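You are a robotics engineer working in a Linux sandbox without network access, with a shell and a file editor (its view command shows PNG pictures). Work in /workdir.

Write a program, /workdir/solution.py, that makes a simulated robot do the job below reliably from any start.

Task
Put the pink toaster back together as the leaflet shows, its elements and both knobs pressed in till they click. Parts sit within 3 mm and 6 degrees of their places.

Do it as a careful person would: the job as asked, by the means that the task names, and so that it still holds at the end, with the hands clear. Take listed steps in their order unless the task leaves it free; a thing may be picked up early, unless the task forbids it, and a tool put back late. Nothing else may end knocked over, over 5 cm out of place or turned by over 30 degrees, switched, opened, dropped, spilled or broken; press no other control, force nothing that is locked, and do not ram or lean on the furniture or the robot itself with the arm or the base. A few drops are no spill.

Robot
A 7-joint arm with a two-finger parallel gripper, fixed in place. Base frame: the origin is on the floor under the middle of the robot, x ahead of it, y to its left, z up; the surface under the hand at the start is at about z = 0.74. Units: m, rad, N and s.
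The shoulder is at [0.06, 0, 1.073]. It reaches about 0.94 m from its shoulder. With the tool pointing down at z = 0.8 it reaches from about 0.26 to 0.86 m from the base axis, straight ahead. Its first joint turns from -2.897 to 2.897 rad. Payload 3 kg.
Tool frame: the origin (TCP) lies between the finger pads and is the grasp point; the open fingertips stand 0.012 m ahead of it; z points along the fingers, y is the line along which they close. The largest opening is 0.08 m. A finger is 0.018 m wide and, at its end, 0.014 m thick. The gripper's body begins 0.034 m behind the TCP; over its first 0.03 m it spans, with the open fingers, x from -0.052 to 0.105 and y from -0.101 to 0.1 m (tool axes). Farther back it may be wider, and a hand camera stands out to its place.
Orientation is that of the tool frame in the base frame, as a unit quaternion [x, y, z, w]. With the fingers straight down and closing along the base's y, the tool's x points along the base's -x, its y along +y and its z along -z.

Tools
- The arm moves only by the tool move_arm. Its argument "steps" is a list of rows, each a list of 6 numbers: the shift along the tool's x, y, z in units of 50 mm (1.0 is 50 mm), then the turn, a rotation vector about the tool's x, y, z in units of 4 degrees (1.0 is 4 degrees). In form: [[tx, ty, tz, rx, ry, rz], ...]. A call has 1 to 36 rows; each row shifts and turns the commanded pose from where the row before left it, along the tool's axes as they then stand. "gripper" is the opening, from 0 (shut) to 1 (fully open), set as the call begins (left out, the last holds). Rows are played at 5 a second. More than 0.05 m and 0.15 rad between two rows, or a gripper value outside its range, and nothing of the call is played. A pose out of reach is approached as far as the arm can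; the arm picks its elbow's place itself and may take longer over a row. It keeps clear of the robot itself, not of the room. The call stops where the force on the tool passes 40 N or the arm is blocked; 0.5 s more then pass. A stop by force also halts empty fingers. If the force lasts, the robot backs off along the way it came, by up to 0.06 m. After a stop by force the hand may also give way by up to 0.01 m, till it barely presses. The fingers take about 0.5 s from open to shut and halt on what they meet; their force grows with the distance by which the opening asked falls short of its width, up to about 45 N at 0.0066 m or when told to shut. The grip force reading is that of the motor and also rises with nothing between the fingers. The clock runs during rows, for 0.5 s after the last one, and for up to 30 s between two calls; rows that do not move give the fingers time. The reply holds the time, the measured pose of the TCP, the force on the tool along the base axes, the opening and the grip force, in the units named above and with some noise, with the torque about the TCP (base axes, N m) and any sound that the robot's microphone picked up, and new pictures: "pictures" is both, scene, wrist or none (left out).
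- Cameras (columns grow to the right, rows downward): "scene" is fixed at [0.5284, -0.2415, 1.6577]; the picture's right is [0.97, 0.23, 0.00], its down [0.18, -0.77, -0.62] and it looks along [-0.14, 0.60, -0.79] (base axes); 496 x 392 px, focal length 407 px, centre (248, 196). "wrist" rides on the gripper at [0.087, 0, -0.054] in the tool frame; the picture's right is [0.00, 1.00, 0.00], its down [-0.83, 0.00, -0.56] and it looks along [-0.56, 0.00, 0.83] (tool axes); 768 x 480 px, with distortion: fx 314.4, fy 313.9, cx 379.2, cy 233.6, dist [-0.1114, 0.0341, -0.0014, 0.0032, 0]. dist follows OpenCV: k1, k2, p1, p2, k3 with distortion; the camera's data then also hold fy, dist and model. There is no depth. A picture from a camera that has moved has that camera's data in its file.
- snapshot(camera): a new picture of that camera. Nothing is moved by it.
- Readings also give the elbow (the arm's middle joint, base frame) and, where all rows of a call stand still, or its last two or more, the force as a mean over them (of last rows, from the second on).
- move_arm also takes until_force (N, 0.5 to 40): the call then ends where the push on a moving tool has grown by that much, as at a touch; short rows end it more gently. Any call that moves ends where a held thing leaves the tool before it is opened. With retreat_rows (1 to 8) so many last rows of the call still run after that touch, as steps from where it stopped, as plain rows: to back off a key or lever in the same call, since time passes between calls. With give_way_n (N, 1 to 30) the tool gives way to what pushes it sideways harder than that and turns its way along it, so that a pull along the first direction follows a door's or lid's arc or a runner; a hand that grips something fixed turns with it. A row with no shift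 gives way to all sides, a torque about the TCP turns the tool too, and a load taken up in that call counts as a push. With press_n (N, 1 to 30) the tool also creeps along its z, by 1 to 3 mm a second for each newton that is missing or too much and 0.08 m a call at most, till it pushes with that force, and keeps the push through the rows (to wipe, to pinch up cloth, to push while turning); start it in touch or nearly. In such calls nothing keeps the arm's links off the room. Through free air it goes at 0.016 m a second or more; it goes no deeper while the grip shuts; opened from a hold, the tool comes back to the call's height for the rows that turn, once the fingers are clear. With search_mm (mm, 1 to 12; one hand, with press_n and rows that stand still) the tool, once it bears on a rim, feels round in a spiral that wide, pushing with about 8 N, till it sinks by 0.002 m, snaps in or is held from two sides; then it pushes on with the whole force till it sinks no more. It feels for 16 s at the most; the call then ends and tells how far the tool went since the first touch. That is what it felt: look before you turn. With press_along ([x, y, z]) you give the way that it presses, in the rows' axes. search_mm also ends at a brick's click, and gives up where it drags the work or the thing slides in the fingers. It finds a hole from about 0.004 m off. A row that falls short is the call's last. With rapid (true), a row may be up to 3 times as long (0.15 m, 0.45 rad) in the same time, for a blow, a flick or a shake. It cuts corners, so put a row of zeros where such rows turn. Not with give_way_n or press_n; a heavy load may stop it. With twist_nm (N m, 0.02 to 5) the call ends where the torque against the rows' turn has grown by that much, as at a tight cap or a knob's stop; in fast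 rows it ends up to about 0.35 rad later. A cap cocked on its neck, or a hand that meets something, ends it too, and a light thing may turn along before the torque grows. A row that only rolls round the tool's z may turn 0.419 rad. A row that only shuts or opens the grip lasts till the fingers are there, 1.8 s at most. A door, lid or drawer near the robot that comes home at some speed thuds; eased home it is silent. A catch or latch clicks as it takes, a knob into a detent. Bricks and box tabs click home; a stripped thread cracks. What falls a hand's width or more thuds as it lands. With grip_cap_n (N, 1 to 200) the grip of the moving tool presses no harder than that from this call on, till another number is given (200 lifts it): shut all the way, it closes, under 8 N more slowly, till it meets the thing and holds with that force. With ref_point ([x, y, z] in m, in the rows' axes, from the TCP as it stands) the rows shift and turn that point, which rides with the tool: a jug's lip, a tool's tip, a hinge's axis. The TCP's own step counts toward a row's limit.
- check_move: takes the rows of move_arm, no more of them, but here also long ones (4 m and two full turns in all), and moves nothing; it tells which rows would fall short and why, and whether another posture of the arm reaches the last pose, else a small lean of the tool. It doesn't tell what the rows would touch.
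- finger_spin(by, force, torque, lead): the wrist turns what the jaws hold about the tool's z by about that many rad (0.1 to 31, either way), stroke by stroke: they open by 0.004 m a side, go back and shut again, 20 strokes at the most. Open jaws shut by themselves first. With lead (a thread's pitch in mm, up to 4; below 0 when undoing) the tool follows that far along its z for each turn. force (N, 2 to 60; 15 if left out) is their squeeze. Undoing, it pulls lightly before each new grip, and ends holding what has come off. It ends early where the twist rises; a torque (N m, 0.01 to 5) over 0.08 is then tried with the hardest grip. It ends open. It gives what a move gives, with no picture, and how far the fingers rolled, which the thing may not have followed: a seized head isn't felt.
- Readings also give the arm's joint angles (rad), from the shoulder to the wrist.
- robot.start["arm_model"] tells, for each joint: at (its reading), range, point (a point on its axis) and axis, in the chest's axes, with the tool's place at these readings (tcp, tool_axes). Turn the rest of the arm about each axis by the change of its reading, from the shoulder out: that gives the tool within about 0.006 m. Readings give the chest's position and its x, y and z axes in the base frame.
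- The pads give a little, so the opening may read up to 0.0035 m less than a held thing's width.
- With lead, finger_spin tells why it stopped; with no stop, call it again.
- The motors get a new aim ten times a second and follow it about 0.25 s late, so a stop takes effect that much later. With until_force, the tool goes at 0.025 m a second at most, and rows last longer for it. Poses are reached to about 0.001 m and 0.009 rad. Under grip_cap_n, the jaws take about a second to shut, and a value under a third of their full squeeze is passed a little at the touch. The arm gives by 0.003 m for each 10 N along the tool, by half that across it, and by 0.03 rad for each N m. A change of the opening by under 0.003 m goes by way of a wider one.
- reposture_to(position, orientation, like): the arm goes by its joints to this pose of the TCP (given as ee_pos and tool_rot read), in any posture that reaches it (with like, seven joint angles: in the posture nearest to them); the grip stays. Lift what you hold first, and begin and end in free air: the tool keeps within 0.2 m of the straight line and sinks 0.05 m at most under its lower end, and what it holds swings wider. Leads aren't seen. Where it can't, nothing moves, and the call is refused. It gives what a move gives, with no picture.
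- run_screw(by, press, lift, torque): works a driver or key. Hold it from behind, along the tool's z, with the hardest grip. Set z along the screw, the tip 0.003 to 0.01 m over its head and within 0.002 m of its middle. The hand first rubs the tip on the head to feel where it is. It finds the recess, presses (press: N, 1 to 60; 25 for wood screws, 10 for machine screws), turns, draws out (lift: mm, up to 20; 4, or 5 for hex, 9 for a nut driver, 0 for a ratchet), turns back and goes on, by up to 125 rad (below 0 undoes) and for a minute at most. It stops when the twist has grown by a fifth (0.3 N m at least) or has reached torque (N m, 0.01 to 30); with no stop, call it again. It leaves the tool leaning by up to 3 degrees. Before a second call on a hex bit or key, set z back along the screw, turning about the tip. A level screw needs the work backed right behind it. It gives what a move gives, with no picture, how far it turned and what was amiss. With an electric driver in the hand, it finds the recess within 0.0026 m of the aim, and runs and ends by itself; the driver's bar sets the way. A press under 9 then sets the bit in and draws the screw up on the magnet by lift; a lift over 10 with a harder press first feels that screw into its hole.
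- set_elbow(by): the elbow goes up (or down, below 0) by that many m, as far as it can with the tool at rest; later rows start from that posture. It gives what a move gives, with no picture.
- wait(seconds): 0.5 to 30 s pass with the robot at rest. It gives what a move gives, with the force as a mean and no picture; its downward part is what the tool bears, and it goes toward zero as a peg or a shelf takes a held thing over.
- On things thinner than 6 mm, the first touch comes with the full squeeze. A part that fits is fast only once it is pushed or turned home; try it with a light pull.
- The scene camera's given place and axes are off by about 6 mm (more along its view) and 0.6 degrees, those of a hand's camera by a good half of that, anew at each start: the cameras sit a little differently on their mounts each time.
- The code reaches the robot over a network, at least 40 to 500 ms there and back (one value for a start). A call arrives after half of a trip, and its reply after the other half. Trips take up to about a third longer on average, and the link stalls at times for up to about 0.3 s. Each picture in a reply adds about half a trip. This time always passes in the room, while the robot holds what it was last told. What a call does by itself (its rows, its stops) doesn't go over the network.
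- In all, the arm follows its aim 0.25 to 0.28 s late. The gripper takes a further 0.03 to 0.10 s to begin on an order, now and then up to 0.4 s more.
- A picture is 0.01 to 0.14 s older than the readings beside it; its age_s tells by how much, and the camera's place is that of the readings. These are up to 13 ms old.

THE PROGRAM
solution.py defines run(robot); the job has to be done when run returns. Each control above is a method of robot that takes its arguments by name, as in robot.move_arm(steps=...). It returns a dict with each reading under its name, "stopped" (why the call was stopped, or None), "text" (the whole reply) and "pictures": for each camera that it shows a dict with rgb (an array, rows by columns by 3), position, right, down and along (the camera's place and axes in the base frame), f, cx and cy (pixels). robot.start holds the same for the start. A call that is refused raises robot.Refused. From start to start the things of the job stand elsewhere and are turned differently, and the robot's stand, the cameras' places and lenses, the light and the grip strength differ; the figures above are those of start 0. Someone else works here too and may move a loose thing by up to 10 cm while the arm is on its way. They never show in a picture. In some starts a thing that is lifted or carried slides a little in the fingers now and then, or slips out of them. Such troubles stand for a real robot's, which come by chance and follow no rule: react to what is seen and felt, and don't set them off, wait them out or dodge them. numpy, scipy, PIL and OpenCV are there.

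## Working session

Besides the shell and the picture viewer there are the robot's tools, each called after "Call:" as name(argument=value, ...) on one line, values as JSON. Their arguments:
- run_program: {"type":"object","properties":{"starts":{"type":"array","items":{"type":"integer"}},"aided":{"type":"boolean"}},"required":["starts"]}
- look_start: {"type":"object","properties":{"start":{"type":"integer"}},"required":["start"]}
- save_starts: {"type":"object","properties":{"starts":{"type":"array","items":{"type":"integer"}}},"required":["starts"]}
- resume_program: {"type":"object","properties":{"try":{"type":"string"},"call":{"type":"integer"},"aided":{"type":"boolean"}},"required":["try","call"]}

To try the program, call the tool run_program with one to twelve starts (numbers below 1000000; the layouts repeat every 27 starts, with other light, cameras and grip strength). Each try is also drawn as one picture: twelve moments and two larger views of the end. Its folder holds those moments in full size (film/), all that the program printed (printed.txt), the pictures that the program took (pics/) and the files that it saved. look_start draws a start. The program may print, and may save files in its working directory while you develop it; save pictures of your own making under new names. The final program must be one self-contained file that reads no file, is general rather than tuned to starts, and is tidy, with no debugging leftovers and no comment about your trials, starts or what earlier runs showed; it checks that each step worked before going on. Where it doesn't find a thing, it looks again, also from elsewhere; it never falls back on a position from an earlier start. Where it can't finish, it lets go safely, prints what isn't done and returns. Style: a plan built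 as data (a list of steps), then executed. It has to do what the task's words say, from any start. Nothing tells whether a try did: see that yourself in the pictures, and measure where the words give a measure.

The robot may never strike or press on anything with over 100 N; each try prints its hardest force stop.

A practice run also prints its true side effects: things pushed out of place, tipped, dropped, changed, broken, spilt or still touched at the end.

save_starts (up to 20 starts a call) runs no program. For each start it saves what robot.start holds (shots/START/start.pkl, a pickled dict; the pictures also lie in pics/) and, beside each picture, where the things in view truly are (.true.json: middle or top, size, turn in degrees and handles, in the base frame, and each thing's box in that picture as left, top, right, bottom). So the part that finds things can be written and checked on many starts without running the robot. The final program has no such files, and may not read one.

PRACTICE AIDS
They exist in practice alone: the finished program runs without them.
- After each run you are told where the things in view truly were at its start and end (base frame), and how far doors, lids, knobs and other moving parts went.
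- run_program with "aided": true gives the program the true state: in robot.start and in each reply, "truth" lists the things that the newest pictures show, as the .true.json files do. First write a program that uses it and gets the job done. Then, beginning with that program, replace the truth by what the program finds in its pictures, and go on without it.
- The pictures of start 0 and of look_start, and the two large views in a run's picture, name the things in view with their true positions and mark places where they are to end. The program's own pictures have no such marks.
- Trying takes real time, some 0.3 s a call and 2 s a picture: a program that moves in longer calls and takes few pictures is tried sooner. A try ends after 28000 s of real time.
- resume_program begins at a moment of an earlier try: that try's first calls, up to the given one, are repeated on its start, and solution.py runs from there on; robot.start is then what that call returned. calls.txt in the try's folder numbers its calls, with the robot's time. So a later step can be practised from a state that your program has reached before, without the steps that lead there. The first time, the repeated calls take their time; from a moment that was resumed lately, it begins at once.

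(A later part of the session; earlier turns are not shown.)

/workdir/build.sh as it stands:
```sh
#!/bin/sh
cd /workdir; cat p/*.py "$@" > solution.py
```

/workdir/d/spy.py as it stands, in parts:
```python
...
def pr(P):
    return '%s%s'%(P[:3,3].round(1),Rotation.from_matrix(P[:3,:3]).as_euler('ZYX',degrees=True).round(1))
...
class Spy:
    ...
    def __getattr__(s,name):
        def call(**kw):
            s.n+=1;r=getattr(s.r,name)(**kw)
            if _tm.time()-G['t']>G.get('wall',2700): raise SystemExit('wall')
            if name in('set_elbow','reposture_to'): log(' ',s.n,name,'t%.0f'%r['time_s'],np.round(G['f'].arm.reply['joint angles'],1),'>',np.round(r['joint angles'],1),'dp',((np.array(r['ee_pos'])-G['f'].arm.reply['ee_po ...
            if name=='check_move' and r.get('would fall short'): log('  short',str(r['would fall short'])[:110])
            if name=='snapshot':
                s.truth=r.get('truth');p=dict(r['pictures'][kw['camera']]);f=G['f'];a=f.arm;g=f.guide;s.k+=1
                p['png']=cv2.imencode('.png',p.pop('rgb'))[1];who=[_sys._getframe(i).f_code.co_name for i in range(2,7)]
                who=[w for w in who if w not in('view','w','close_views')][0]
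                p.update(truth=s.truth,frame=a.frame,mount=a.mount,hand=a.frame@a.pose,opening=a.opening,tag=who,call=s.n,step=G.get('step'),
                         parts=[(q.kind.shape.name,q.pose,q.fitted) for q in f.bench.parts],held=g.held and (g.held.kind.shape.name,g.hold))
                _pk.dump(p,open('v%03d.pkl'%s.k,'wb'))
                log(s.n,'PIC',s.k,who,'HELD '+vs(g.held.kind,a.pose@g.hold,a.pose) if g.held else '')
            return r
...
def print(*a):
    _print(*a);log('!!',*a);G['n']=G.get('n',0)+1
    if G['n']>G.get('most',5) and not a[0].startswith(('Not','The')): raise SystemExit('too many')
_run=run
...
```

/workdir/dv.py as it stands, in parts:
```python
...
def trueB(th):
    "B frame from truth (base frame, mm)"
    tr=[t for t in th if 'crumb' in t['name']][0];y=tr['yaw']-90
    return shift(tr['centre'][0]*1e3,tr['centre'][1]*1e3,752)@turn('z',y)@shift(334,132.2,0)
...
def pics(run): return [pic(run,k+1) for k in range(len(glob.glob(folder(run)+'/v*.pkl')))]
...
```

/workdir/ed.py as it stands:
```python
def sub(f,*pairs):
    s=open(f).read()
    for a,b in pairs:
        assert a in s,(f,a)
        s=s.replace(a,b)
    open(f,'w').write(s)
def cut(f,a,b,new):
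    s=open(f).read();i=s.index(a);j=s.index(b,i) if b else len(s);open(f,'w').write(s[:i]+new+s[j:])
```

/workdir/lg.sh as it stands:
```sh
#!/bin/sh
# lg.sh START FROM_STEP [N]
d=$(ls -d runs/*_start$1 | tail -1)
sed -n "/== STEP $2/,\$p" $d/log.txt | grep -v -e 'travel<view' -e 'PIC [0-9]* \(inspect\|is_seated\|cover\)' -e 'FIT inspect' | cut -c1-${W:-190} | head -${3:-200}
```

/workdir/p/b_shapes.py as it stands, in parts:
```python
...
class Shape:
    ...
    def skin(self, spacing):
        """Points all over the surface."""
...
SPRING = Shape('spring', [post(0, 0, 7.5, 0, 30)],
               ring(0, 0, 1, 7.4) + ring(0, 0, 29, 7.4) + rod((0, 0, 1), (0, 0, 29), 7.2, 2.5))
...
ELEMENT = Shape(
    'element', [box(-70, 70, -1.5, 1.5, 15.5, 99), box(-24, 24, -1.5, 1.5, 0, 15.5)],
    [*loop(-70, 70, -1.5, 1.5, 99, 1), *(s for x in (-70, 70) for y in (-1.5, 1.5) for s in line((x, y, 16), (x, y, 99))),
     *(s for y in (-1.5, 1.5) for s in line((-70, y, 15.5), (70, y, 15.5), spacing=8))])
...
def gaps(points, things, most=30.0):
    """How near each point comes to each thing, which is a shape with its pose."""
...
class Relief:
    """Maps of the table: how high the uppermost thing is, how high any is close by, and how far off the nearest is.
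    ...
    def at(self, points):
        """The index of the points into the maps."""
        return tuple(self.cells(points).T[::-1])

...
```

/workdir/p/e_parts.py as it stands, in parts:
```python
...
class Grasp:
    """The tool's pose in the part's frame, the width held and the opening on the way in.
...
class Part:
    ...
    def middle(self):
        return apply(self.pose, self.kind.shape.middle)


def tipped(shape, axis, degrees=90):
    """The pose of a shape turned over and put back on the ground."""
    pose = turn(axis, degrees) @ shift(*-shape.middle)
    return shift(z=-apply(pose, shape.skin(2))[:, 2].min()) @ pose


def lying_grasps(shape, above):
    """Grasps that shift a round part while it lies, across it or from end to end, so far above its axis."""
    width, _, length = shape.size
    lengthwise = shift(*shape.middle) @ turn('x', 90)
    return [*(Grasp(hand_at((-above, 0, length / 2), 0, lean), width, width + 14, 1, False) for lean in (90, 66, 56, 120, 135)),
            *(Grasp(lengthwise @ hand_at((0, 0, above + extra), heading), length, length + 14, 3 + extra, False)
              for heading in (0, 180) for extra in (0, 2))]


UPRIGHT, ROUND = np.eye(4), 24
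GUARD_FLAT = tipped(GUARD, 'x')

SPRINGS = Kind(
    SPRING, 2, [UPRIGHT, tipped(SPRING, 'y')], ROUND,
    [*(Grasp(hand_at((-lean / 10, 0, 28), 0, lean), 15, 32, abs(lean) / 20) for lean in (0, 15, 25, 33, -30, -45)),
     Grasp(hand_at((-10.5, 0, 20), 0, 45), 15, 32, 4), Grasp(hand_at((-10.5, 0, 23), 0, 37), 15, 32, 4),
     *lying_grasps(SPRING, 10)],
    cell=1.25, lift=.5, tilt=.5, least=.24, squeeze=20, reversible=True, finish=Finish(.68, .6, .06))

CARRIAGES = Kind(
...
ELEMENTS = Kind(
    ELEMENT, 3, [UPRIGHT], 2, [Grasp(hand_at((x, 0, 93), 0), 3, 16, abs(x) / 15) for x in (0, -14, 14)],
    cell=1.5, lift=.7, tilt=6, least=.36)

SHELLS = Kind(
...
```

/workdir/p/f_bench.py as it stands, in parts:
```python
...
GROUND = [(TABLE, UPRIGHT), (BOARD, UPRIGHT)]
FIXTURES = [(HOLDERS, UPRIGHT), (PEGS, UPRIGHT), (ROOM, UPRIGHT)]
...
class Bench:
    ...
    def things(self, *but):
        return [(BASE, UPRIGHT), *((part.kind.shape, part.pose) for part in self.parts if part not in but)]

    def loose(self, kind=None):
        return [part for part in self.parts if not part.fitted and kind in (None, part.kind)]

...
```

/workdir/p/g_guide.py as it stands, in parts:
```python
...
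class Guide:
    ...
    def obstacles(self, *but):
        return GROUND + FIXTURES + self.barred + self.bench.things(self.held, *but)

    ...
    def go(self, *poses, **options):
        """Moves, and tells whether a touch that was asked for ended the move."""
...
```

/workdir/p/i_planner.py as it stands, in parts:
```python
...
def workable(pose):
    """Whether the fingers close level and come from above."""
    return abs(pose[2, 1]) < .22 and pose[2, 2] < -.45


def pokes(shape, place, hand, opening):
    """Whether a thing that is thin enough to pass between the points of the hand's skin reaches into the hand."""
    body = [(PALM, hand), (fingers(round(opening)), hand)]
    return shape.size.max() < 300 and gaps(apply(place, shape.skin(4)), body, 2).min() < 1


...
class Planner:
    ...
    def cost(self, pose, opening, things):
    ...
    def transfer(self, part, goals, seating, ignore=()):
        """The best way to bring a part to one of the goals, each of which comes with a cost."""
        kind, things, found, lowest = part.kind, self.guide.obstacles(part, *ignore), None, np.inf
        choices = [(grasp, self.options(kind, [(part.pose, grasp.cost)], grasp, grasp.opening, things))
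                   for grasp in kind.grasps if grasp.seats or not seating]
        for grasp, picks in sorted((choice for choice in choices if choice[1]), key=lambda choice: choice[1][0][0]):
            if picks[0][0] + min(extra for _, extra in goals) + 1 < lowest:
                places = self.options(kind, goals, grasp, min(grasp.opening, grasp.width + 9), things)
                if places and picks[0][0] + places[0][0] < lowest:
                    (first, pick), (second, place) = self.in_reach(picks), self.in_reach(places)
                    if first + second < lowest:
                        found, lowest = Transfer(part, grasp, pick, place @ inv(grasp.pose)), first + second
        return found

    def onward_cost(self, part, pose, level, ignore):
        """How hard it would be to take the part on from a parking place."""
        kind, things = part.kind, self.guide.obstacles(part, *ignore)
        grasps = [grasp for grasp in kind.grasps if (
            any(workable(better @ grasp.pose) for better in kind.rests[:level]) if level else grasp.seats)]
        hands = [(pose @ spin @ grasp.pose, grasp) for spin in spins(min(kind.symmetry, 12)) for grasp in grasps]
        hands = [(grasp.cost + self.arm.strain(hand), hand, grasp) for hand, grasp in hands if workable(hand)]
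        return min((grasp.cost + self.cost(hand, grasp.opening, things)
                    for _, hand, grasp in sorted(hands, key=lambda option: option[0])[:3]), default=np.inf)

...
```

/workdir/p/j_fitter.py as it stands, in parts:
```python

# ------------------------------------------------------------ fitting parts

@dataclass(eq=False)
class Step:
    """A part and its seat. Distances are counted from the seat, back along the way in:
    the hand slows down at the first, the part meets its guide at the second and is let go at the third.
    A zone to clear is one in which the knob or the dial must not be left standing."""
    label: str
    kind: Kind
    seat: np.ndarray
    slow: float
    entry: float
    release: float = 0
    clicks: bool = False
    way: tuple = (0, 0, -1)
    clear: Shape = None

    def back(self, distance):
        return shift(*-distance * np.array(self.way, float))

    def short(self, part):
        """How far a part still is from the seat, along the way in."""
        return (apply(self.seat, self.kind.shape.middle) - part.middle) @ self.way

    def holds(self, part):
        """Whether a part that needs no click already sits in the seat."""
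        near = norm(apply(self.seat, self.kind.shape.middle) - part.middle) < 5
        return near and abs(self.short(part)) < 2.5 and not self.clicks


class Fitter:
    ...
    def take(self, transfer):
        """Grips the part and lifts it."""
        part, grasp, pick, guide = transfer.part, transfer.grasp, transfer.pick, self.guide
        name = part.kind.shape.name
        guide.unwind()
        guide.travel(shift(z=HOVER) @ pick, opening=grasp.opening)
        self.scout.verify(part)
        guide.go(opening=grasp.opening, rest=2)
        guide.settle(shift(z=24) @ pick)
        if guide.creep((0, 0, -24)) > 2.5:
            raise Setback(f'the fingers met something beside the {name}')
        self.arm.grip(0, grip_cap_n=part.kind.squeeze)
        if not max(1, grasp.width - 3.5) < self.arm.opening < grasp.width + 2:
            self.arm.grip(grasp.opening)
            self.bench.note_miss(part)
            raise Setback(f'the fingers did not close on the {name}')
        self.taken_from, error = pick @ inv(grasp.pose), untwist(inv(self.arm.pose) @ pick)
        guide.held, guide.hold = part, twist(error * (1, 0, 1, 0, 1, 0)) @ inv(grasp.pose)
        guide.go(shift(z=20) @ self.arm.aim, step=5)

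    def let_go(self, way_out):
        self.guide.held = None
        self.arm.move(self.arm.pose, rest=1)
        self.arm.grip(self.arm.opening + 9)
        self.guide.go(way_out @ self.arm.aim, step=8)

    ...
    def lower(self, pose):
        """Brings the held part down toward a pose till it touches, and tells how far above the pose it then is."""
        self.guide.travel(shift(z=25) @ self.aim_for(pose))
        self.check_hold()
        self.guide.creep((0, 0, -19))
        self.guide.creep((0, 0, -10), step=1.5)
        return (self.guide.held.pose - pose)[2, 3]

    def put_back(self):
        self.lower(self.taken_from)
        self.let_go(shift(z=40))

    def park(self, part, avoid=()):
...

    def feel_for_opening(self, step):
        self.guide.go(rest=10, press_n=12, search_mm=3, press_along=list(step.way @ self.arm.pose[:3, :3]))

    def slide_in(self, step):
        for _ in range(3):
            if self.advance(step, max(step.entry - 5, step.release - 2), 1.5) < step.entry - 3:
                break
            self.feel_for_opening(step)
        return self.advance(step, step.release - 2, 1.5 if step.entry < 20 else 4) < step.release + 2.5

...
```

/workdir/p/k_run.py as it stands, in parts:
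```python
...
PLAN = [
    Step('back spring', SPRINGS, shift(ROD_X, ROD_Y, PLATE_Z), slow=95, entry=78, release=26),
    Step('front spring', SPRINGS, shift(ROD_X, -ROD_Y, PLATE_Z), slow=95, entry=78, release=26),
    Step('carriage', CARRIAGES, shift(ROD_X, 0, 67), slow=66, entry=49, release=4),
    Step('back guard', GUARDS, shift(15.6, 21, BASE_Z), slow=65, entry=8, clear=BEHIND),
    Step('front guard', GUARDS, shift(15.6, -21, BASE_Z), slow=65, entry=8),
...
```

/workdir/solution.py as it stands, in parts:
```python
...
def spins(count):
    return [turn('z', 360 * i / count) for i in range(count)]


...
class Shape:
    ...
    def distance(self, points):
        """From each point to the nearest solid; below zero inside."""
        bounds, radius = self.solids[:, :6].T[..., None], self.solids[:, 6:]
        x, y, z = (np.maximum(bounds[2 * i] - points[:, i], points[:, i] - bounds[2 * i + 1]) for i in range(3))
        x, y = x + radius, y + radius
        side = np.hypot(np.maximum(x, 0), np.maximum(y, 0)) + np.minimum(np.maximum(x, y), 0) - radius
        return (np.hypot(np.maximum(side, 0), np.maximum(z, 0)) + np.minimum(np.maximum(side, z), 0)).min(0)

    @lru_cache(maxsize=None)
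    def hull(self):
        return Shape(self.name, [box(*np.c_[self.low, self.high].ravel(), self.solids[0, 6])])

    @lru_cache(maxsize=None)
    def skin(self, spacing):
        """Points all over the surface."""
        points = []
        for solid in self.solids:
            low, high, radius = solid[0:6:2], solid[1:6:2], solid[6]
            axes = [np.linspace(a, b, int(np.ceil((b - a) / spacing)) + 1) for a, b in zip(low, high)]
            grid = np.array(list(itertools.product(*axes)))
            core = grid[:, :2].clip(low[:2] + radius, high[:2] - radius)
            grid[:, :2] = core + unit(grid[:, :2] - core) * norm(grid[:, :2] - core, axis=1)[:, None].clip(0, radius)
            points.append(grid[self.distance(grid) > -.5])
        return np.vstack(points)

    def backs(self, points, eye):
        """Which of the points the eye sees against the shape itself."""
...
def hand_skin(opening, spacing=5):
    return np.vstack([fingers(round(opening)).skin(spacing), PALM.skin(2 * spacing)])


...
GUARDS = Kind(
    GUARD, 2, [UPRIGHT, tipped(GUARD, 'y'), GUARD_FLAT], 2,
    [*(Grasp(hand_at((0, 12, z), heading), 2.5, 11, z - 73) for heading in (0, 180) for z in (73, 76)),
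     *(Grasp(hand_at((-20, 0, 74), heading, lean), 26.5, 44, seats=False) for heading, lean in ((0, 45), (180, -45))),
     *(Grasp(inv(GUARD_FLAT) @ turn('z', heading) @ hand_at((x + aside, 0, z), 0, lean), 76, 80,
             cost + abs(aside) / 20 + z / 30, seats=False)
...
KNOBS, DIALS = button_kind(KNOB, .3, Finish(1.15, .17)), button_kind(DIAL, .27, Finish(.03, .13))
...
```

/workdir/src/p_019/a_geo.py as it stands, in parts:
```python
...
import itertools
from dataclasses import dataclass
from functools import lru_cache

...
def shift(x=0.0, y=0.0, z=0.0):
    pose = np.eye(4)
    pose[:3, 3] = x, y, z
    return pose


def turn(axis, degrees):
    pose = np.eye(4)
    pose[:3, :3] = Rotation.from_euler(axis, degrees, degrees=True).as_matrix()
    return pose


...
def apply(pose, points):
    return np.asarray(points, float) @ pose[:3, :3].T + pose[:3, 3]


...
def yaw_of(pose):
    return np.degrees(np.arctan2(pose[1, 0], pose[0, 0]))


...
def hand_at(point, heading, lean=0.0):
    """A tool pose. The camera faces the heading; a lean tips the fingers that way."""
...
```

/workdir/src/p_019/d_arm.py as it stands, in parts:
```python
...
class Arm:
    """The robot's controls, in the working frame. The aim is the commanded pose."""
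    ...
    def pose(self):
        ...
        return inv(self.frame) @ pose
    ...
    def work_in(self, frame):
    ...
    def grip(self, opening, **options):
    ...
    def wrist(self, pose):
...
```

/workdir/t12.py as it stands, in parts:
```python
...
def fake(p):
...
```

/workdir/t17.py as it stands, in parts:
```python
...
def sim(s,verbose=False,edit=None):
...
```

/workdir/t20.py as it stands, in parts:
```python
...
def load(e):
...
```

```bash
cd /workdir && python - <<'E'
from ed import *
sub('p/e_parts.py',("""        return apply(self.pose, self.kind.shape.middle)

""","""        return apply(self.pose, self.kind.shape.middle)

    @property
    def straight(self):
        \"\"\"The pose that the fingers go by: an element leans in its rack, but they come straight down over its top.\"\"\"
        if self.kind is not ELEMENTS:
            return self.pose
        return shift(*apply(self.pose, (0, 0, 90))) @ turn('z', yaw_of(self.pose)) @ shift(z=-90)

"""),
("""    ELEMENT, 3, [UPRIGHT], 2, [Grasp(hand_at((x, 0, 93), 0), 3, 16, abs(x) / 15) for x in (0, -14, 14)],
""","""    ELEMENT, 3, [UPRIGHT], 2,
    [Grasp(hand_at((x, 0, z), 0), 3, 16, abs(x) / 15 + z - 93) for x in (0, -14, 14) for z in (93, 98)],
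"""))
sub('p/i_planner.py',("[(part.pose, grasp.cost)]","[(part.straight, grasp.cost)]"))
sub('p/j_fitter.py',("""        self.arm.grip(0, grip_cap_n=part.kind.squeeze)
""","""        if part.kind is ELEMENTS:
            pick = shift(*apply(part.pose, (0, 0, 6)) - apply(part.straight, (0, 0, 6))) @ pick
            guide.go(pick, step=4, rest=1)
        self.arm.grip(0, grip_cap_n=part.kind.squeeze)
"""),
("""        self.lower(self.taken_from)
        self.let_go(shift(z=40))
""","""        if self.lower(self.taken_from) > 4 and self.guide.held.kind.tilt > 4:
            self.feel_for_opening(DOWN)
        self.let_go(shift(z=40))
"""),
("""    def feel_for_opening(self, step):
        self.guide.go(rest=10, press_n=12, search_mm=3, press_along=list(step.way @ self.arm.pose[:3, :3]))""",
"""    def feel_for_opening(self, way):
        self.guide.go(rest=10, press_n=12, search_mm=3, press_along=list(way @ self.arm.pose[:3, :3]))"""),
("self.feel_for_opening(step)","self.feel_for_opening(step.way)"),
("way: tuple = (0, 0, -1)","way: tuple = DOWN"),
("""# ------------------------------------------------------------ fitting parts

""","""# ------------------------------------------------------------ fitting parts

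DOWN = (0, 0, -1)


"""))
sub('p/j_fitter.py',("self.guide.held.kind.tilt > 4","self.guide.held.kind is ELEMENTS"))
E
./build.sh; cat > t31.py <<'E'
from t12 import *
for s in (408,406,431):
  for st in ('middle element','front element'):
    P=[p for p in pics(s) if p['step']==st];arm,b,g,pl=fake(P[1]);e=min(b.loose(ELEMENTS),key=lambda p:norm(p.middle));th=g.obstacles(e)
    g.reaches=lambda *a:True
    t=pl.transfer(e,[([q for q in PLAN if q.label==st][0].seat,0)],True);print(s,st,pr(e.pose),t and (pr(t.pick),round(pl.cost(t.pick,16,th),1)))
E
python t31.py
```

```text
408 middle element [193.4 -12.2   0. ] rv[89.9 -0.1 -3.2] ('[188.3 -26.4  92.9] rv[-90.1   0.  180. ]', np.float64(0.2))
408 front element [194.5 -12.3  -0.2] rv[90.1  0.4 -7.1] ('[183.3 -25.6  92.1] rv[-89.9   0.  180. ]', np.float64(1.4))
406 middle element [194.5 -12.2   0. ] rv[90.1 -0.5 -3.8] ('[188.6 -27.   92.8] rv[-89.9   0.  180. ]', np.float64(0.2))
406 front element [194.4 -12.5  -0.1] rv[90.   0.1 -7.7] ('[182.4 -26.3  92.1] rv[-90.   0. 180.]', np.float64(1.2))
431 middle element [194.4 -11.8  -0.1] rv[90.1 -0.1 -3.6] ('[188.7 -26.   92.7] rv[-89.9   0.  180. ]', np.float64(0.5))
431 front element [194.7 -12.1  -0.4] rv[90.1  0.4 -7.9] ('[182.3 -25.4  91.7] rv[ -89.9    0.  -180. ]', np.float64(2.0))
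```

```bash
cd /workdir && cat > t32.py <<'E'
"random lying spring near its route: t32.py SEED0 SEED1"
from t17 import *
import t17
del PLAN[2:]
def edit(f,rng):
    S=[p for p in f.bench.parts if p.kind is SPRINGS];S.sort(key=lambda p:norm(p.middle));k=rng.integers(2);s=S[k]
    if k: S[0].pose=PLAN[0].seat
    th=GROUND+FIXTURES+f.bench.things(s);R=Relief(th);a=s.middle[:2]
    while 1:
        c=a+(np.array([101,0])-a)*rng.uniform(0,1)+rng.normal(0,30,2);h=R.heights[R.at(c[None])][0]
        if not -13<h<39: continue
        P=shift(*c,h)@turn('z',rng.uniform(0,360))@SPRINGS.rests[int(rng.random()<.8)]
        if gaps(apply(P,SPRING.skin(3)),th).min()>-.3: break
    s.pose=P;print('seed',seed,'spring',k,c.round(),h,'yaw %.0f'%yaw_of(P),'lying' if P[2,2]<.5 else 'up',end=' L')
for seed in (range(int(sys.argv[1]),int(sys.argv[2])) if len(sys.argv)==3 else map(int,sys.argv[2:])):
    rng=np.random.default_rng(seed);L_=int(rng.integers(27));sim(L_,False,lambda f:edit(f,rng))
E
(OMP_NUM_THREADS=1 timeout 500 python t32.py 0 25 > o_0.txt 2>&1 &); OMP_NUM_THREADS=1 timeout 500 python t32.py 25 50 > o_9.txt 2>&1; sleep 20; cat o_0.txt o_9.txt | wc -l;  cat o_0.txt o_9.txt | grep 'FAIL\|LOOP\|Error' | sed 's/\[[^]]*\] h[-0-9]* l[-0-9]*>*//2g' | cut -c1-200; cat o_0.txt o_9.txt | awk '{print gsub(/PARK/,"")}' | sort | uniq -c
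```

```text
50
seed 6 spring 1 [-154.  -37.] 0.0 yaw -117 lying L12 15s FAIL front spring: there is no way to take the spring
seed 12 spring 0 [115.  27.] 38.0 yaw 126 lying L16 17s FAIL front spring: there is no way to take the spring
seed 18 spring 0 [ 94. -88.] 0.0 yaw -11 lying L24 16s FAIL front spring: there is no way to take the spring
seed 20 spring 0 [ 90. -95.] 0.0 yaw 147 lying L24 16s FAIL front spring: there is no way to take the spring
seed 34 spring 0 [154.  -7.] 0.0 yaw 174 lying L1 18s FAIL back spring: there is no way to take the spring
     33 0
     11 1
      4 2
      1 3
      1 5
```

```bash
cd /workdir && python - <<'E'
from ed import *
cut('p/e_parts.py','def lying_grasps','UPRIGHT, ROUND =','''def lying_grasps(shape, above):
    """Grasps that shift a round part while it lies, across it or from end to end, so far above its axis.

    The dearer ones are for tight places: off the middle, askew and with little room to spare.
    """
    width, _, length = shape.size
    lengthwise = shift(*shape.middle) @ turn('x', 90)
    grasps = [Grasp(hand_at((-above, 0, length / 2), 0, lean), width, width + 14, 1) for lean in (90, 66, 56, 120, 135)]
    for heading, lean in itertools.product((0, 180), (0, 25, -25)):
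        grasps += [Grasp(lengthwise @ hand_at((aside, 0, above + extra), heading, lean), length, length + spare,
                         3 + extra + abs(aside) / 2 + abs(lean) / 10 + (14 - spare) / 2)
                   for aside, extra, spare in ((0, 0, 14), (0, 2, 7), (-6, 3, 7), (6, 3, 7))]
    for aside, skew, lean in itertools.product((-.45 * length, 0, .45 * length), (0, -18, 18), (90, 66, 114)):
        grasps.append(Grasp(turn('z', 0) @ shift(0, 0, length / 2 + aside) @ turn('x', skew) @ hand_at((-above, 0, 0), 0, lean),
                            width, width + 7 + abs(skew) / 2, 6 + abs(aside) / 5 + abs(skew) / 6))
    return [replace(grasp, seats=False) for grasp in grasps]


''')
sub('p/e_parts.py',("turn('z', 0) @ shift(0, 0, length / 2 + aside)","shift(z=length / 2 + aside)"))
sub('p/a_geo.py',("import dataclass\n","import dataclass, replace\n"))
E
./build.sh; (OMP_NUM_THREADS=1 timeout 500 python t32.py s 6 12 18 > o_0.txt 2>&1 &); OMP_NUM_THREADS=1 timeout 500 python t32.py s 20 34 1 > o_9.txt 2>&1; sleep 10; cat o_0.txt o_9.txt | cut -c1-250
```

```text
seed 6 spring 1 [-154.  -37.] 0.0 yaw -117 lying L12 45s PARK shell [-312    6  127] h180 l0>[-380    5  127] h180 l0 | PARK spring [-160  -49   17] h225 l0>[  73 -153   17] h102 l0 | PARK spring [  80 -165   17] h120 l-24>[ 120 -175   17] h150 l-24
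seed 12 spring 0 [115.  27.] 38.0 yaw 126 lying L16 30s FAIL front spring: there is no way to take the spring
seed 18 spring 0 [ 94. -88.] 0.0 yaw -11 lying L24 10s PARK spring [ 92 -97  19] h79 l15>[  41 -177   22] h120 l-15
seed 20 spring 0 [ 90. -95.] 0.0 yaw 147 lying L24 9s PARK spring [ 101 -102   17] h147 l0>[ -47 -153   17] h300 l-0
seed 34 spring 0 [154.  -7.] 0.0 yaw 174 lying L1 31s FAIL back spring: there is no way to take the spring
seed 1 spring 1 [ 97. -42.] 38.0 yaw 112 lying L12 41s PARK spring [ 95 -43  55] h202 l-15>[  98 -164   17] h150 l-15 | PARK spring [ 100 -165   17] h60 l-24>[  60 -175   17] h90 l-24 | PARK spring [  60 -175   17] h90 l-24>[ 120 -175   17] h150 l-24
```

```bash
cd /workdir && python - <<'E'
from ed import *
sub('p/i_planner.py',("""        grasps = [grasp for grasp in kind.grasps if (
            any(workable(better @ grasp.pose) for better in kind.rests[:level]) if level else grasp.seats)]
        hands = [(pose @ spin @ grasp.pose, grasp) for spin in spins(min(kind.symmetry, 12)) for grasp in grasps]
""","""        hands = [(pose @ spin @ grasp.pose, grasp)
                 for spin in spins(min(kind.symmetry, 12)) for grasp in onward_grasps(kind, level)]
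"""),
("""def pokes(""",'''@lru_cache(maxsize=None)
def onward_grasps(kind, level):
    """The grasps that bring a part from one of its rests nearer upright, or from upright to its seat."""
    def sets_down(grasp, rest):
        return workable(rest @ grasp.pose) and apply(rest @ grasp.pose, hand_skin(grasp.width + 9))[:, 2].min() > 1.5

    return [grasp for grasp in kind.grasps
            if (any(sets_down(grasp, rest) for rest in kind.rests[:level]) if level else grasp.seats)]


def pokes('''))
E
./build.sh; python - <<'E'
from solution import *
for k in (SPRINGS,KNOBS,DIALS,GUARDS): print(k.shape.name,len(k.grasps),[[k.grasps.index(g) for g in onward_grasps(k,l)] for l in range(len(k.rests))])
E
(OMP_NUM_THREADS=1 timeout 500 python t32.py s 6 18 > o_0.txt 2>&1 &); OMP_NUM_THREADS=1 timeout 500 python t32.py s 20 1 > o_9.txt 2>&1; sleep 20; cat o_0.txt o_9.txt | cut -c1-250
```

```text
spring 64 [[0, 1, 2, 3, 4, 5, 6, 7], [0, 1, 2, 3, 4, 5, 7]]
knob 61 [[0, 1], [0, 1, 2, 3, 4]]
dial 61 [[0, 1], [0, 1, 2, 3, 4]]
guard 78 [[0, 1, 2, 3], [0, 1, 2, 3, 4, 5], [0, 1, 2, 3, 4, 5, 12, 13, 14, 15, 16, 17, 24, 25, 26, 27, 28, 29, 30, 31, 32, 33, 34, 35]]
seed 6 spring 1 [-154.  -37.] 0.0 yaw -117 lying L12 34s PARK shell [-312    6  127] h180 l0>[-380    5  127] h180 l0 | PARK spring [-160  -49   17] h225 l0>[  86 -175   17] h162 l0
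seed 20 spring 0 [ 90. -95.] 0.0 yaw 147 lying L24 8s PARK spring [ 101 -102   17] h147 l0>[  -8 -158   17] h210 l0
seed 1 spring 1 [ 97. -42.] 38.0 yaw 112 lying L12 8s PARK spring [ 95 -43  55] h202 l-15>[ 100 -172   17] h90 l-15
```

```bash
cd /workdir && cat o_0.txt | tail -1 | cut -c1-200; sed -i "s/G.get('most',5)/G.get('most',8)/; s/G.get('wall',2700)/G.get('wall',3300)/" d/spy.py
./build.sh d/spy.py; python -c "import solution"
```

```text
seed 18 spring 0 [ 94. -88.] 0.0 yaw -11 lying L24 8s PARK spring [ 92 -97  19] h79 l15>[  41 -177   22] h120 l-15
```

Call:
run_program(starts=[433,435,439,448,449,450,452,457], aided=true)

```text
start 433: the program ran to its end; ended at 1153 s after 700 calls; force stops 0; side effects: none; picture: runs/022_start433/film.png
truly, at the start (base frame, m): copper spring middle [0.193, 0.846, 0.747], turned -47.0 degrees; copper spring middle [0.134, 0.513, 0.767], turned 160.0 degrees; bread carriage middle [0.429, 0.243, 0.773], turned -45.0 degrees; wire guard middle [0.548, 0.322, 0.79], turned 45.0 degrees; wire guard middle [0.669, 0.194, 0.753], turned -68.0 degrees; pink toaster shell middle [0.098, 0.798, 0.817], turned -45.0 degrees; crumb tray middle [-0.016, 0.716, 0.762], turned 45.0 degrees; heating element middle [0.44, 0.43, 0.801], turned 45.0 degrees; heating element middle [0.47, 0.399, 0.801], turned 45.0 degrees; heating element middle [0.501, 0.369, 0.801], turned 45.0 degrees; red lever knob middle [0.168, 0.459, 0.762], turned 179.0 degrees; cream dial middle [0.294, 0.731, 0.749], turned 36.0 degrees; toaster parts board middle [0.274, 0.521, 0.754], turned -45.0 degrees; toaster base middle [0.309, 0.567, 0.81], turned -45.0 degrees; toaster leaflet middle [0.672, 0.481, 0.873],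 turned -45.0 degrees
truly, at the end (base frame, m): bread carriage middle [0.359, 0.528, 0.832], turned -45.0 degrees; wire guard middle [0.34, 0.577, 0.82], turned 135.0 degrees; wire guard middle [0.31, 0.548, 0.82], turned -45.0 degrees; pink toaster shell middle [0.331, 0.557, 0.847], turned -45.0 degrees; crumb tray middle [0.315, 0.542, 0.77], turned -45.0 degrees; heating element middle [0.322, 0.565, 0.832], turned 135.0 degrees; heating element middle [0.352, 0.595, 0.832], turned 135.0 degrees; red lever knob middle [0.423, 0.464, 0.847], turned 146.0 degrees; cream dial middle [0.22, 0.636, 0.791], turned 34.0 degrees; toaster base middle [0.309, 0.567, 0.81], turned -45.0 degrees; toaster parts board middle [0.274, 0.521, 0.754], turned -45.0 degrees
truly, parts that move: top dresser drawer slides from 0 (shut) to 475 (open) mm: 0 at the start, 0 to 0 on the way, 0 at the end; second dresser drawer slides from 0 (shut) to 475 (open) mm: 0 at the start, 0 to 0 on the way, 0 at the end; pink mailer front wall turns from 90 (shut) to 0 (open) degrees: -0.5 at the start, -0.5 to -0.5 on the way, -0.5 at the end; pink mailer left front ear turns from 90 (shut) to 0 (open) degrees: -0.1 at the start, -0.1 to -0.1 on the way, -0.1 at the end
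back spring: the spring has been moved
The toaster is together.

start 435: the program ran to its end; ended at 909 s after 511 calls; force stops 0; side effects: none; picture: runs/022_start435/film.png
truly, at the start (base frame, m): copper spring middle [0.507, 0.397, 0.767], turned 63.0 degrees; bread carriage middle [0.525, -0.032, 0.773], turned -90.0 degrees; wire guard middle [0.665, -0.06, 0.79], turned 0.0 degrees; wire guard middle [0.665, -0.13, 0.79], turned 0.0 degrees; pink toaster shell middle [0.683, 0.595, 0.817], turned -90.0 degrees; crumb tray middle [0.545, 0.617, 0.762], turned 0.0 degrees; heating element middle [0.665, 0.093, 0.801], turned 0.0 degrees; heating element middle [0.665, 0.05, 0.801], turned 0.0 degrees; heating element middle [0.665, 0.007, 0.801], turned 0.0 degrees; red lever knob middle [0.474, 0.463, 0.762], turned -12.0 degrees; cream dial middle [0.501, 0.271, 0.761], turned -119.0 degrees; toaster parts board middle [0.612, 0.275, 0.754], turned -90.0 degrees; toaster base middle [0.67, 0.283, 0.81], turned -90.0 degrees
truly, at the end (base frame, m): bread carriage middle [0.677, 0.22, 0.832], turned -90.0 degrees; wire guard middle [0.698, 0.269, 0.82], turned 90.0 degrees; pink toaster shell middle [0.677, 0.259, 0.847], turned -90.0 degrees; crumb tray middle [0.656, 0.26, 0.77], turned -90.0 degrees; heating element middle [0.677, 0.272, 0.832], turned 90.0 degrees; heating element middle [0.719, 0.272, 0.832], turned 90.0 degrees; cream dial middle [0.655, 0.394, 0.791], turned -45.0 degrees; toaster base middle [0.67, 0.283, 0.81], turned -90.0 degrees; toaster parts board middle [0.612, 0.275, 0.754], turned -90.0 degrees
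truly, parts that move: pink mailer front wall turns from 90 (shut) to 0 (open) degrees: -0.1 at the start, -0.1 to -0.1 on the way, -0.1 at the end; pink mailer left front ear turns from 90 (shut) to 0 (open) degrees: -0 at the start, -0 to -0 on the way, -0 at the end; pink mailer right front ear turns from 90 (shut) to 0 (open) degrees: 0.2 at the start, 0.2 to 0.2 on the way, 0.2 at the end
The toaster is together.

start 439: the program ran to its end; ended at 1085 s after 660 calls; force stops 0; side effects: none; picture: runs/022_start439/film.png
truly, at the start (base frame, m): copper spring middle [0.199, 0.619, 0.767], turned -112.0 degrees; copper spring middle [0.079, 0.554, 0.767], turned 133.0 degrees; bread carriage middle [0.429, 0.172, 0.773], turned -45.0 degrees; wire guard middle [0.666, 0.134, 0.778], turned -140.0 degrees; wire guard middle [0.598, 0.201, 0.79], turned 45.0 degrees; pink toaster shell middle [0.098, 0.727, 0.817], turned -45.0 degrees; crumb tray middle [-0.015, 0.645, 0.762], turned 45.0 degrees; heating element middle [0.44, 0.359, 0.801], turned 45.0 degrees; heating element middle [0.47, 0.329, 0.801], turned 45.0 degrees; heating element middle [0.501, 0.298, 0.801], turned 45.0 degrees; red lever knob middle [0.378, 0.579, 0.75], turned 6.0 degrees; cream dial middle [0.149, 0.395, 0.761], turned -10.0 degrees; toaster base middle [0.309, 0.497, 0.81], turned -45.0 degrees; toaster parts board middle [0.274, 0.45, 0.754], turned -45.0 degrees
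truly, at the end (base frame, m): bread carriage middle [0.359, 0.458, 0.832], turned -45.0 degrees; wire guard middle [0.31, 0.477, 0.82], turned -45.0 degrees; wire guard middle [0.34, 0.506, 0.82], turned 135.0 degrees; pink toaster shell middle [0.331, 0.486, 0.847], turned -45.0 degrees; crumb tray middle [0.315, 0.471, 0.77], turned -45.0 degrees; heating element middle [0.322, 0.494, 0.832], turned 135.0 degrees; heating element middle [0.352, 0.524, 0.832], turned 135.0 degrees; red lever knob middle [0.424, 0.393, 0.847], turned 140.0 degrees; cream dial middle [0.22, 0.565, 0.791], turned 75.0 degrees; toaster base middle [0.31, 0.497, 0.81], turned -45.0 degrees; toaster parts board middle [0.274, 0.45, 0.754], turned -45.0 degrees
truly, parts that move: pink mailer right front ear turns from 90 (shut) to 0 (open) degrees: 0.5 at the start, 0.5 to 0.5 on the way, 0.5 at the end; top dresser drawer slides from 0 (shut) to 475 (open) mm: 0 at the start, 0 to 0 on the way, 0 at the end; pink mailer front wall turns from 90 (shut) to 0 (open) degrees: -0.1 at the start, -0.1 to -0.1 on the way, -0.1 at the end; pink mailer left front ear turns from 90 (shut) to 0 (open) degrees: -0.1 at the start, -0.1 to -0.1 on the way, -0.1 at the end
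back guard: the guard slipped out of the fingers
lever knob: the knob slipped out of the fingers
lever knob: the knob is not where it was
dial: the dial slipped out of the fingers
The toaster is together.

start 448: the program ran to its end; ended at 701 s after 459 calls; force stops 0; side effects: none; picture: runs/022_start448/film.png
truly, at the start (base frame, m): copper spring middle [0.18, 0.666, 0.767], turned -139.0 degrees; copper spring middle [0.349, 0.672, 0.755], turned -87.0 degrees; bread carriage middle [0.429, 0.242, 0.773], turned -45.0 degrees; wire guard middle [0.548, 0.322, 0.79], turned 45.0 degrees; wire guard middle [0.659, 0.201, 0.784], turned -39.0 degrees; pink toaster shell middle [0.098, 0.798, 0.817], turned -45.0 degrees; crumb tray middle [-0.015, 0.716, 0.762], turned 45.0 degrees; heating element middle [0.44, 0.43, 0.801], turned 45.0 degrees; heating element middle [0.47, 0.399, 0.801], turned 45.0 degrees; heating element middle [0.501, 0.369, 0.801], turned 45.0 degrees; red lever knob middle [0.18, 0.457, 0.762], turned -154.0 degrees; cream dial middle [0.139, 0.643, 0.761], turned 133.0 degrees; toaster parts board middle [0.274, 0.521, 0.754], turned -45.0 degrees; toaster base middle [0.309, 0.567, 0.81], turned -45.0 degrees
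truly, at the end (base frame, m): bread carriage middle [0.359, 0.528, 0.832], turned -45.0 degrees; wire guard middle [0.34, 0.577, 0.82], turned 135.0 degrees; wire guard middle [0.31, 0.547, 0.82], turned 135.0 degrees; pink toaster shell middle [0.331, 0.556, 0.847], turned -45.0 degrees; crumb tray middle [0.316, 0.541, 0.77], turned -45.0 degrees; heating element middle [0.322, 0.565, 0.832], turned 135.0 degrees; heating element middle [0.352, 0.594, 0.832], turned 135.0 degrees; red lever knob middle [0.423, 0.463, 0.847], turned 162.0 degrees; cream dial middle [0.22, 0.635, 0.791], turned 88.0 degrees; toaster base middle [0.31, 0.567, 0.81], turned -45.0 degrees; toaster parts board middle [0.274, 0.521, 0.754], turned -45.0 degrees
truly, parts that move: top dresser drawer slides from 0 (shut) to 475 (open) mm: 0 at the start, 0 to 0 on the way, 0 at the end; pink mailer front wall turns from 90 (shut) to 0 (open) degrees: -0 at the start, -0 to -0 on the way, -0 at the end; pink mailer left front ear turns from 90 (shut) to 0 (open) degrees: 0 at the start, 0 to 0 on the way, 0 at the end; pink mailer right front ear turns from 90 (shut) to 0 (open) degrees: -0.1 at the start, -0.1 to -0.1 on the way, -0.1 at the end
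The toaster is together.

start 449: the program ran to its end; ended at 967 s after 567 calls; force stops 0; side effects: none; picture: runs/022_start449/film.png
truly, at the start (base frame, m): copper spring middle [0.155, 0.445, 0.767], turned -59.0 degrees; copper spring middle [0.194, 0.57, 0.767], turned 112.0 degrees; bread carriage middle [0.429, 0.101, 0.773], turned -45.0 degrees; wire guard middle [0.548, 0.18, 0.79], turned 45.0 degrees; wire guard middle [0.598, 0.131, 0.79], turned 45.0 degrees; pink toaster shell middle [0.098, 0.656, 0.817], turned -45.0 degrees; crumb tray middle [-0.016, 0.574, 0.762], turned 45.0 degrees; heating element middle [0.44, 0.288, 0.801], turned 45.0 degrees; heating element middle [0.47, 0.258, 0.801], turned 45.0 degrees; heating element middle [0.501, 0.228, 0.801], turned 45.0 degrees; red lever knob middle [0.141, 0.34, 0.762], turned -58.0 degrees; cream dial middle [0.029, 0.455, 0.761], turned -116.0 degrees; toaster base middle [0.309, 0.426, 0.81], turned -45.0 degrees; toaster parts board middle [0.274, 0.38, 0.754], turned -45.0 degrees
truly, at the end (base frame, m): bread carriage middle [0.358, 0.386, 0.832], turned -45.0 degrees; pink toaster shell middle [0.329, 0.415, 0.847], turned -45.0 degrees; crumb tray middle [0.214, 0.3, 0.762], turned -45.0 degrees; heating element middle [0.321, 0.423, 0.832], turned 135.0 degrees; heating element middle [0.351, 0.453, 0.832], turned 135.0 degrees; red lever knob middle [0.141, 0.34, 0.762], turned -58.0 degrees; cream dial middle [0.029, 0.455, 0.761], turned -116.0 degrees; toaster parts board middle [0.274, 0.38, 0.754], turned -45.0 degrees; toaster base middle [0.309, 0.426, 0.81], turned -45.0 degrees
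front spring: the shell has been moved
crumb tray: the arm stopped: the pose is out of reach
crumb tray: the tray slipped out of the fingers
crumb tray: the arm stopped: the pose is out of reach
crumb tray: the arm stopped: the pose is out of reach
crumb tray: the arm stopped: the pose is out of reach
Not done: crumb tray, lever knob, dial

start 450: the program ran to its end; ended at 1328 s after 638 calls; force stops 0; side effects: none; picture: runs/022_start450/film.png
truly, at the start (base frame, m): copper spring middle [0.192, 0.682, 0.767], turned -132.0 degrees; copper spring middle [0.198, 0.444, 0.767], turned 147.0 degrees; bread carriage middle [0.429, 0.242, 0.773], turned -45.0 degrees; wire guard middle [0.548, 0.322, 0.79], turned 45.0 degrees; wire guard middle [0.64, 0.168, 0.753], turned -104.0 degrees; pink toaster shell middle [0.098, 0.798, 0.817], turned -45.0 degrees; crumb tray middle [-0.015, 0.716, 0.762], turned 45.0 degrees; heating element middle [0.44, 0.43, 0.801], turned 45.0 degrees; heating element middle [0.47, 0.399, 0.801], turned 45.0 degrees; heating element middle [0.501, 0.369, 0.801], turned 45.0 degrees; red lever knob middle [0.068, 0.527, 0.762], turned 43.0 degrees; cream dial middle [0.125, 0.62, 0.761], turned -45.0 degrees; toaster parts board middle [0.274, 0.521, 0.754], turned -45.0 degrees; toaster base middle [0.309, 0.567, 0.81], turned -45.0 degrees
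truly, at the end (base frame, m): bread carriage middle [0.358, 0.527, 0.832], turned -46.0 degrees; wire guard middle [0.31, 0.546, 0.82], turned 134.0 degrees; pink toaster shell middle [0.205, 0.463, 0.817], turned -45.0 degrees; crumb tray middle [-0.015, 0.716, 0.762], turned 45.0 degrees; heating element middle [0.491, 0.434, 0.765], turned 43.0 degrees; heating element middle [0.507, 0.363, 0.801], turned 45.0 degrees; red lever knob middle [0.068, 0.527, 0.762], turned 43.0 degrees; toaster parts board middle [0.274, 0.521, 0.754], turned -45.0 degrees; toaster base middle [0.309, 0.567, 0.81], turned -46.0 degrees; toaster leaflet middle [0.672, 0.48, 0.873], turned -45.0 degrees
truly, parts that move: top dresser drawer slides from 0 (shut) to 475 (open) mm: 0 at the start, 0 to 0 on the way, 0 at the end; second dresser drawer slides from 0 (shut) to 475 (open) mm: 0 at the start, 0 to 0 on the way, 0 at the end
back element: the element slipped out of the fingers
back element: the element is not where it was
back element: the element is not where it was
back element: the element is not where it was
back element: there is no way to take the element
back element: there is no way to take the element
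back element: there is no way to take the element
back element: there is no way to take the element
Not done: back element, front element, shell, crumb tray, lever knob, dial

start 452: the program ran to its end; ended at 1268 s after 636 calls; force stops 0; side effects: none; picture: runs/022_start452/film.png
truly, at the start (base frame, m): copper spring middle [0.226, 0.585, 0.767], turned -164.0 degrees; copper spring middle [0.264, 0.608, 0.755], turned 172.0 degrees; bread carriage middle [0.429, 0.101, 0.773], turned -45.0 degrees; wire guard middle [0.548, 0.18, 0.79], turned 45.0 degrees; wire guard middle [0.653, 0.033, 0.753], turned 178.0 degrees; pink toaster shell middle [0.098, 0.656, 0.817], turned -45.0 degrees; crumb tray middle [-0.016, 0.574, 0.762], turned 45.0 degrees; heating element middle [0.44, 0.288, 0.801], turned 45.0 degrees; heating element middle [0.47, 0.258, 0.801], turned 45.0 degrees; heating element middle [0.501, 0.228, 0.801], turned 45.0 degrees; red lever knob middle [0.329, 0.23, 0.762], turned -66.0 degrees; cream dial middle [0.106, 0.462, 0.761], turned -71.0 degrees; toaster leaflet middle [0.672, 0.339, 0.873], turned -45.0 degrees
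truly, at the end (base frame, m): pink toaster shell middle [0.331, 0.416, 0.847], turned -45.0 degrees; crumb tray middle [0.216, 0.302, 0.762], turned -45.0 degrees; heating element middle [0.322, 0.424, 0.832], turned 135.0 degrees; heating element middle [0.351, 0.453, 0.832], turned 135.0 degrees; red lever knob middle [0.329, 0.23, 0.762], turned -66.0 degrees; cream dial middle [0.106, 0.462, 0.761], turned -71.0 degrees; toaster parts board middle [0.274, 0.38, 0.754], turned -45.0 degrees; toaster base middle [0.309, 0.426, 0.81], turned -45.0 degrees
truly, parts that move: top dresser drawer slides from 0 (shut) to 475 (open) mm: 0 at the start, 0 to 0 on the way, 0 at the end
crumb tray: the arm stopped: the pose is out of reach
crumb tray: the arm stopped: the pose is out of reach
crumb tray: the arm stopped: the pose is out of reach
crumb tray: the arm stopped: the pose is out of reach
Not done: crumb tray, lever knob, dial

start 457: the program ran to its end; ended at 1177 s after 653 calls; force stops 0; side effects: none; picture: runs/022_start457/film.png
truly, at the start (base frame, m): copper spring middle [0.201, 0.699, 0.767], turned 158.0 degrees; copper spring middle [0.061, 0.56, 0.767], turned -133.0 degrees; bread carriage middle [0.429, 0.243, 0.773], turned -45.0 degrees; wire guard middle [0.548, 0.322, 0.79], turned 45.0 degrees; wire guard middle [0.598, 0.272, 0.79], turned 45.0 degrees; pink toaster shell middle [0.098, 0.798, 0.817], turned -45.0 degrees; crumb tray middle [-0.016, 0.716, 0.762], turned 45.0 degrees; heating element middle [0.44, 0.43, 0.801], turned 45.0 degrees; heating element middle [0.47, 0.399, 0.801], turned 45.0 degrees; heating element middle [0.501, 0.369, 0.801], turned 45.0 degrees; red lever knob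 middle [0.124, 0.476, 0.762], turned -14.0 degrees; cream dial middle [0.1, 0.537, 0.761], turned -65.0 degrees; toaster parts board middle [0.274, 0.521, 0.754], turned -45.0 degrees; toaster base middle [0.309, 0.567, 0.81], turned -45.0 degrees
truly, at the end (base frame, m): bread carriage middle [0.36, 0.53, 0.832], turned -45.0 degrees; wire guard middle [0.341, 0.578, 0.82], turned 135.0 degrees; wire guard middle [0.311, 0.549, 0.82], turned 135.0 degrees; pink toaster shell middle [0.331, 0.558, 0.847], turned -45.0 degrees; crumb tray middle [0.317, 0.543, 0.77], turned -45.0 degrees; heating element middle [0.323, 0.566, 0.832], turned 135.0 degrees; heating element middle [0.353, 0.596, 0.832], turned 135.0 degrees; red lever knob middle [0.425, 0.465, 0.847], turned -74.0 degrees; cream dial middle [0.222, 0.637, 0.791], turned -77.0 degrees; toaster base middle [0.311, 0.569, 0.81], turned -45.0 degrees; toaster parts board middle [0.275, 0.522, 0.754], turned -45.0 degrees
truly, parts that move: pink mailer front wall turns from 90 (shut) to 0 (open) degrees: -0.5 at the start, -0.5 to -0.5 on the way, -0.5 at the end; pink mailer left front ear turns from 90 (shut) to 0 (open) degrees: -0.1 at the start, -0.1 to -0.1 on the way, -0.1 at the end
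front spring: the fingers met something beside the shell
crumb tray: the tray does not go in
crumb tray: the tray slipped out of the fingers
The toaster is together.
```

```bash
cd /workdir; F='s/ e\[[^]]*\]//'; grep -h '^BASE' runs/022_start449/log.txt | cut -c1-70; W=200 ./lg.sh 452 'crumb tray' 200 | grep -v 'settle\|go<\|FIT\|PIC' | sed "$F" | grep -m1 -A12 'PLAN tray' | tail -6; echo; for s in 439 449 450 457; do grep -h -B3 '^DROP' runs/022_start$s/log.txt | grep -v '^!!\|^--\|PIC' | sed 's/ q\[[^]]*\] b-*[0-9]*//; s/ e\[[^]]*\]//' | cut -c1-150; done
```

```text
BASE [313.3 431.8 751. ][-45. 0. 0.] mount [3.2 0.1 3.7][0.2 -0.2 -0.1
490 t968 travel<insert [23. -222.9 57.4] h90 l0 F[1 0 -1] w35.9 q[-0.2 -0.1 1.6 3. 0.7 0.1 -0.1] b5 the pose is out of reach
!! crumb tray: the arm stopped: the pose is out of reach
491 t974 travel<lower [-272.9 -130.1 40.6] h179 l0 F[0 0 -1] w35.9 q[-0.8 -0.6 2.5 2.2 0.8 0.6 -1.2] b23
492 set_elbow t976 [-0.8 -0.6 2.5 2.2 0.8 0.6 -1.2] > [-1.1 -0.5 2.7 2.2 0.5 0.4 -1.1] dp [-0.4 0.5 0.4]
494 t978 creep<lower [-271.7 -130.3 20.8] h180 l1 F[-1 1 -2] w35.9
495 t981 creep<lower [-272.1 -130.8 16.4] h180 l1 F[0 0 1] w35.9 stopped in row 7: TOUCH

206 t348 travel<insert [15.1 -85.6 136.5] h180 l0 F[-1 1 0] w0.0 stopped in row 32: the held thing left the tool
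DROP back guard guard [15 -98 102] y-0 t0 true+[98.5 -39. -63.4] y180 t0 from [413. -12. 0.]
503 t825 travel<insert [37.4 -71. 196.9] h221 l20 F[2 1 0] w0.0 stopped in row 18: the held thing left the tool ['thud']
DROP lever knob knob [34 -74 189] y-139 t8 true+[-56.3 -51.8 -175.3] y-11 t86 from [-140. -174. -0.]
613 t1002 travel<insert [-189.2 -124.4 70.7] h109 l-3 F[0 -1 -1] w0.1 stopped in row 23: the held thing left the tool
DROP dial dial [-189 -125 61] y109 t30 true+[-21.5 -13.9 -51.6] y16 t0 from [-261. 15. 0.]
426 t715 travel<insert [-271.3 -158.7 62.3] h154 l0 F[-1 0 0] w0.0 stopped in row 7: the held thing left the tool
DROP crumb tray tray [-324 -132 56] y64 t0 true+[3.2 -1. -44.6] y89 t0 from [-286. -131. -1.]
358 t742 travel<insert [122.7 16. 225.4] h135 l-0 F[-2 0 -1] w0.0 stopped in row 10: the held thing left the tool
DROP back element element [123 15 182] y135 t1 true+[-111.1 -16.3 -102.1] y-180 t0 from [237. -12. -0.]
530 t984 travel<insert [-276.8 -174.5 62.8] h138 l0 F[0 0 0] w0.0 stopped in row 8: the held thing left the tool
DROP crumb tray tray [-321 -135 56] y48 t0 true+[-14. 5.1 -45.5] y82 t0 from [-290. -132. -0.]
```

```bash
cd /workdir && cat > t33.py <<'E'
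from t17 import *
seen={}
for s in range(27):
    th=tab.load(s);B=trueB(th);st=pickle.load(open(f'shots/{s}/start.pkl','rb'))
    a=Arm(types.SimpleNamespace(start=st));a.work_in(B)
    r=[round(norm(a.wrist(hand_at((23.4,y,z),90))-a.shoulder)) for y,z in ((-199,26),(-222,26),(-222,62),(-199,62))]
    seen.setdefault((tuple((a.shoulder/5).round()*5),),[]).append((s,r))
for k,v in seen.items(): print(np.array(k[0]),[s for s,_ in v],v[0][1])
E
python t33.py; for s in 449 452; do grep 'travel<insert' runs/022_start$s/log.txt | tail -4 | sed 's/F\[[^]]*\]//' | cut -c1-150; done;  grep -h -o 'q\[[^]]*\]' runs/022*/log.txt | awk '{print $4}' | sort -n | uniq -c | tail -5
```

```text
[ 125. -585.  320.] [0] [323, 302, 294, 315]
[ 225. -585.  320.] [1, 11, 16, 18, 25] [359, 339, 332, 352]
[ 235. -565.  320.] [2, 6, 13, 26] [347, 328, 320, 340]
[ 285. -615.  320.] [3, 5] [414, 395, 388, 408]
[ 125. -535.  320.] [4] [278, 257, 247, 269]
[ 175. -535.  320.] [7, 12] [294, 275, 265, 286]
[ 285. -515.  320.] [8] [334, 318, 310, 327]
[ 225. -685.  320.] [9] [447, 426, 420, 441]
[ 175. -585.  320.] [10, 19] [338, 318, 310, 331]
[ 125. -685.  320.] [14] [418, 396, 390, 412]
[ 235. -465.  320.] [15] [267, 251, 240, 258]
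[ 125. -485.  320.] [17, 20] [233, 213, 201, 222]
[ 175. -685.  320.] [21] [430, 409, 403, 424]
[ 185. -465.  320.] [22] [241, 223, 211, 230]
[ 285. -465.  320.] [23, 24] [299, 283, 274, 290]
426 t715 travel<insert [-271.3 -158.7 62.3] h154 l0 e[-294.7 63.2 36.5]  w0.0 q[0.8 0.6 0.8 2.3 -0.8 0.6 0.3] b24 stopped in row 7: the held thing lef
470 t790 travel<insert [23. -221.7 57.7] h90 l0 e[-0.4 -0.2 31.2]  w35.9 q[-0.2 -0.1 1.6 3. 0.7 0.1 -0.1] b5 the pose is out of reach
517 t874 travel<insert [22.6 -221.7 56.5] h90 l-0 e[-0.8 -0.3 30.7]  w35.9 q[-0.3 -0.1 1.7 3. 0.7 0.1 -0.1] b5 the pose is out of reach
564 t957 travel<insert [22.6 -222.1 57.9] h90 l0 e[-0.8 0.7 31. ]  w35.9 q[-0.2 -0.1 1.6 3. 0.7 0.1 -0.1] b5 the pose is out of reach
490 t968 travel<insert [23. -222.9 57.4] h90 l0 e[-0.4 -0.3 30.9]  w35.9 q[-0.2 -0.1 1.6 3. 0.7 0.1 -0.1] b5 the pose is out of reach
537 t1066 travel<insert [25. -220. 63.4] h90 l0 e[1.6 -0.1 35.5]  w35.7 q[2.3 -0.1 -1.3 3. -0.7 0.2 0.8] b7 the pose is out of reach
586 t1157 travel<insert [23.6 -224.6 56.1] h90 l0 e[0.2 -3.4 31.3]  w35.8 q[-0.3 -0.1 1.7 3. 0.7 0.1 -0.1] b5 the pose is out of reach
633 t1257 travel<insert [23. -222.3 54.8] h90 l-0 e[-0.4 -0.9 28.9]  w35.7 q[-0.4 -0.1 1.7 3. 0.6 0.1 -0. ] b5 the pose is out of reach
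     41 2.6
     14 2.7
     29 2.8
     10 2.9
     14 3.
```

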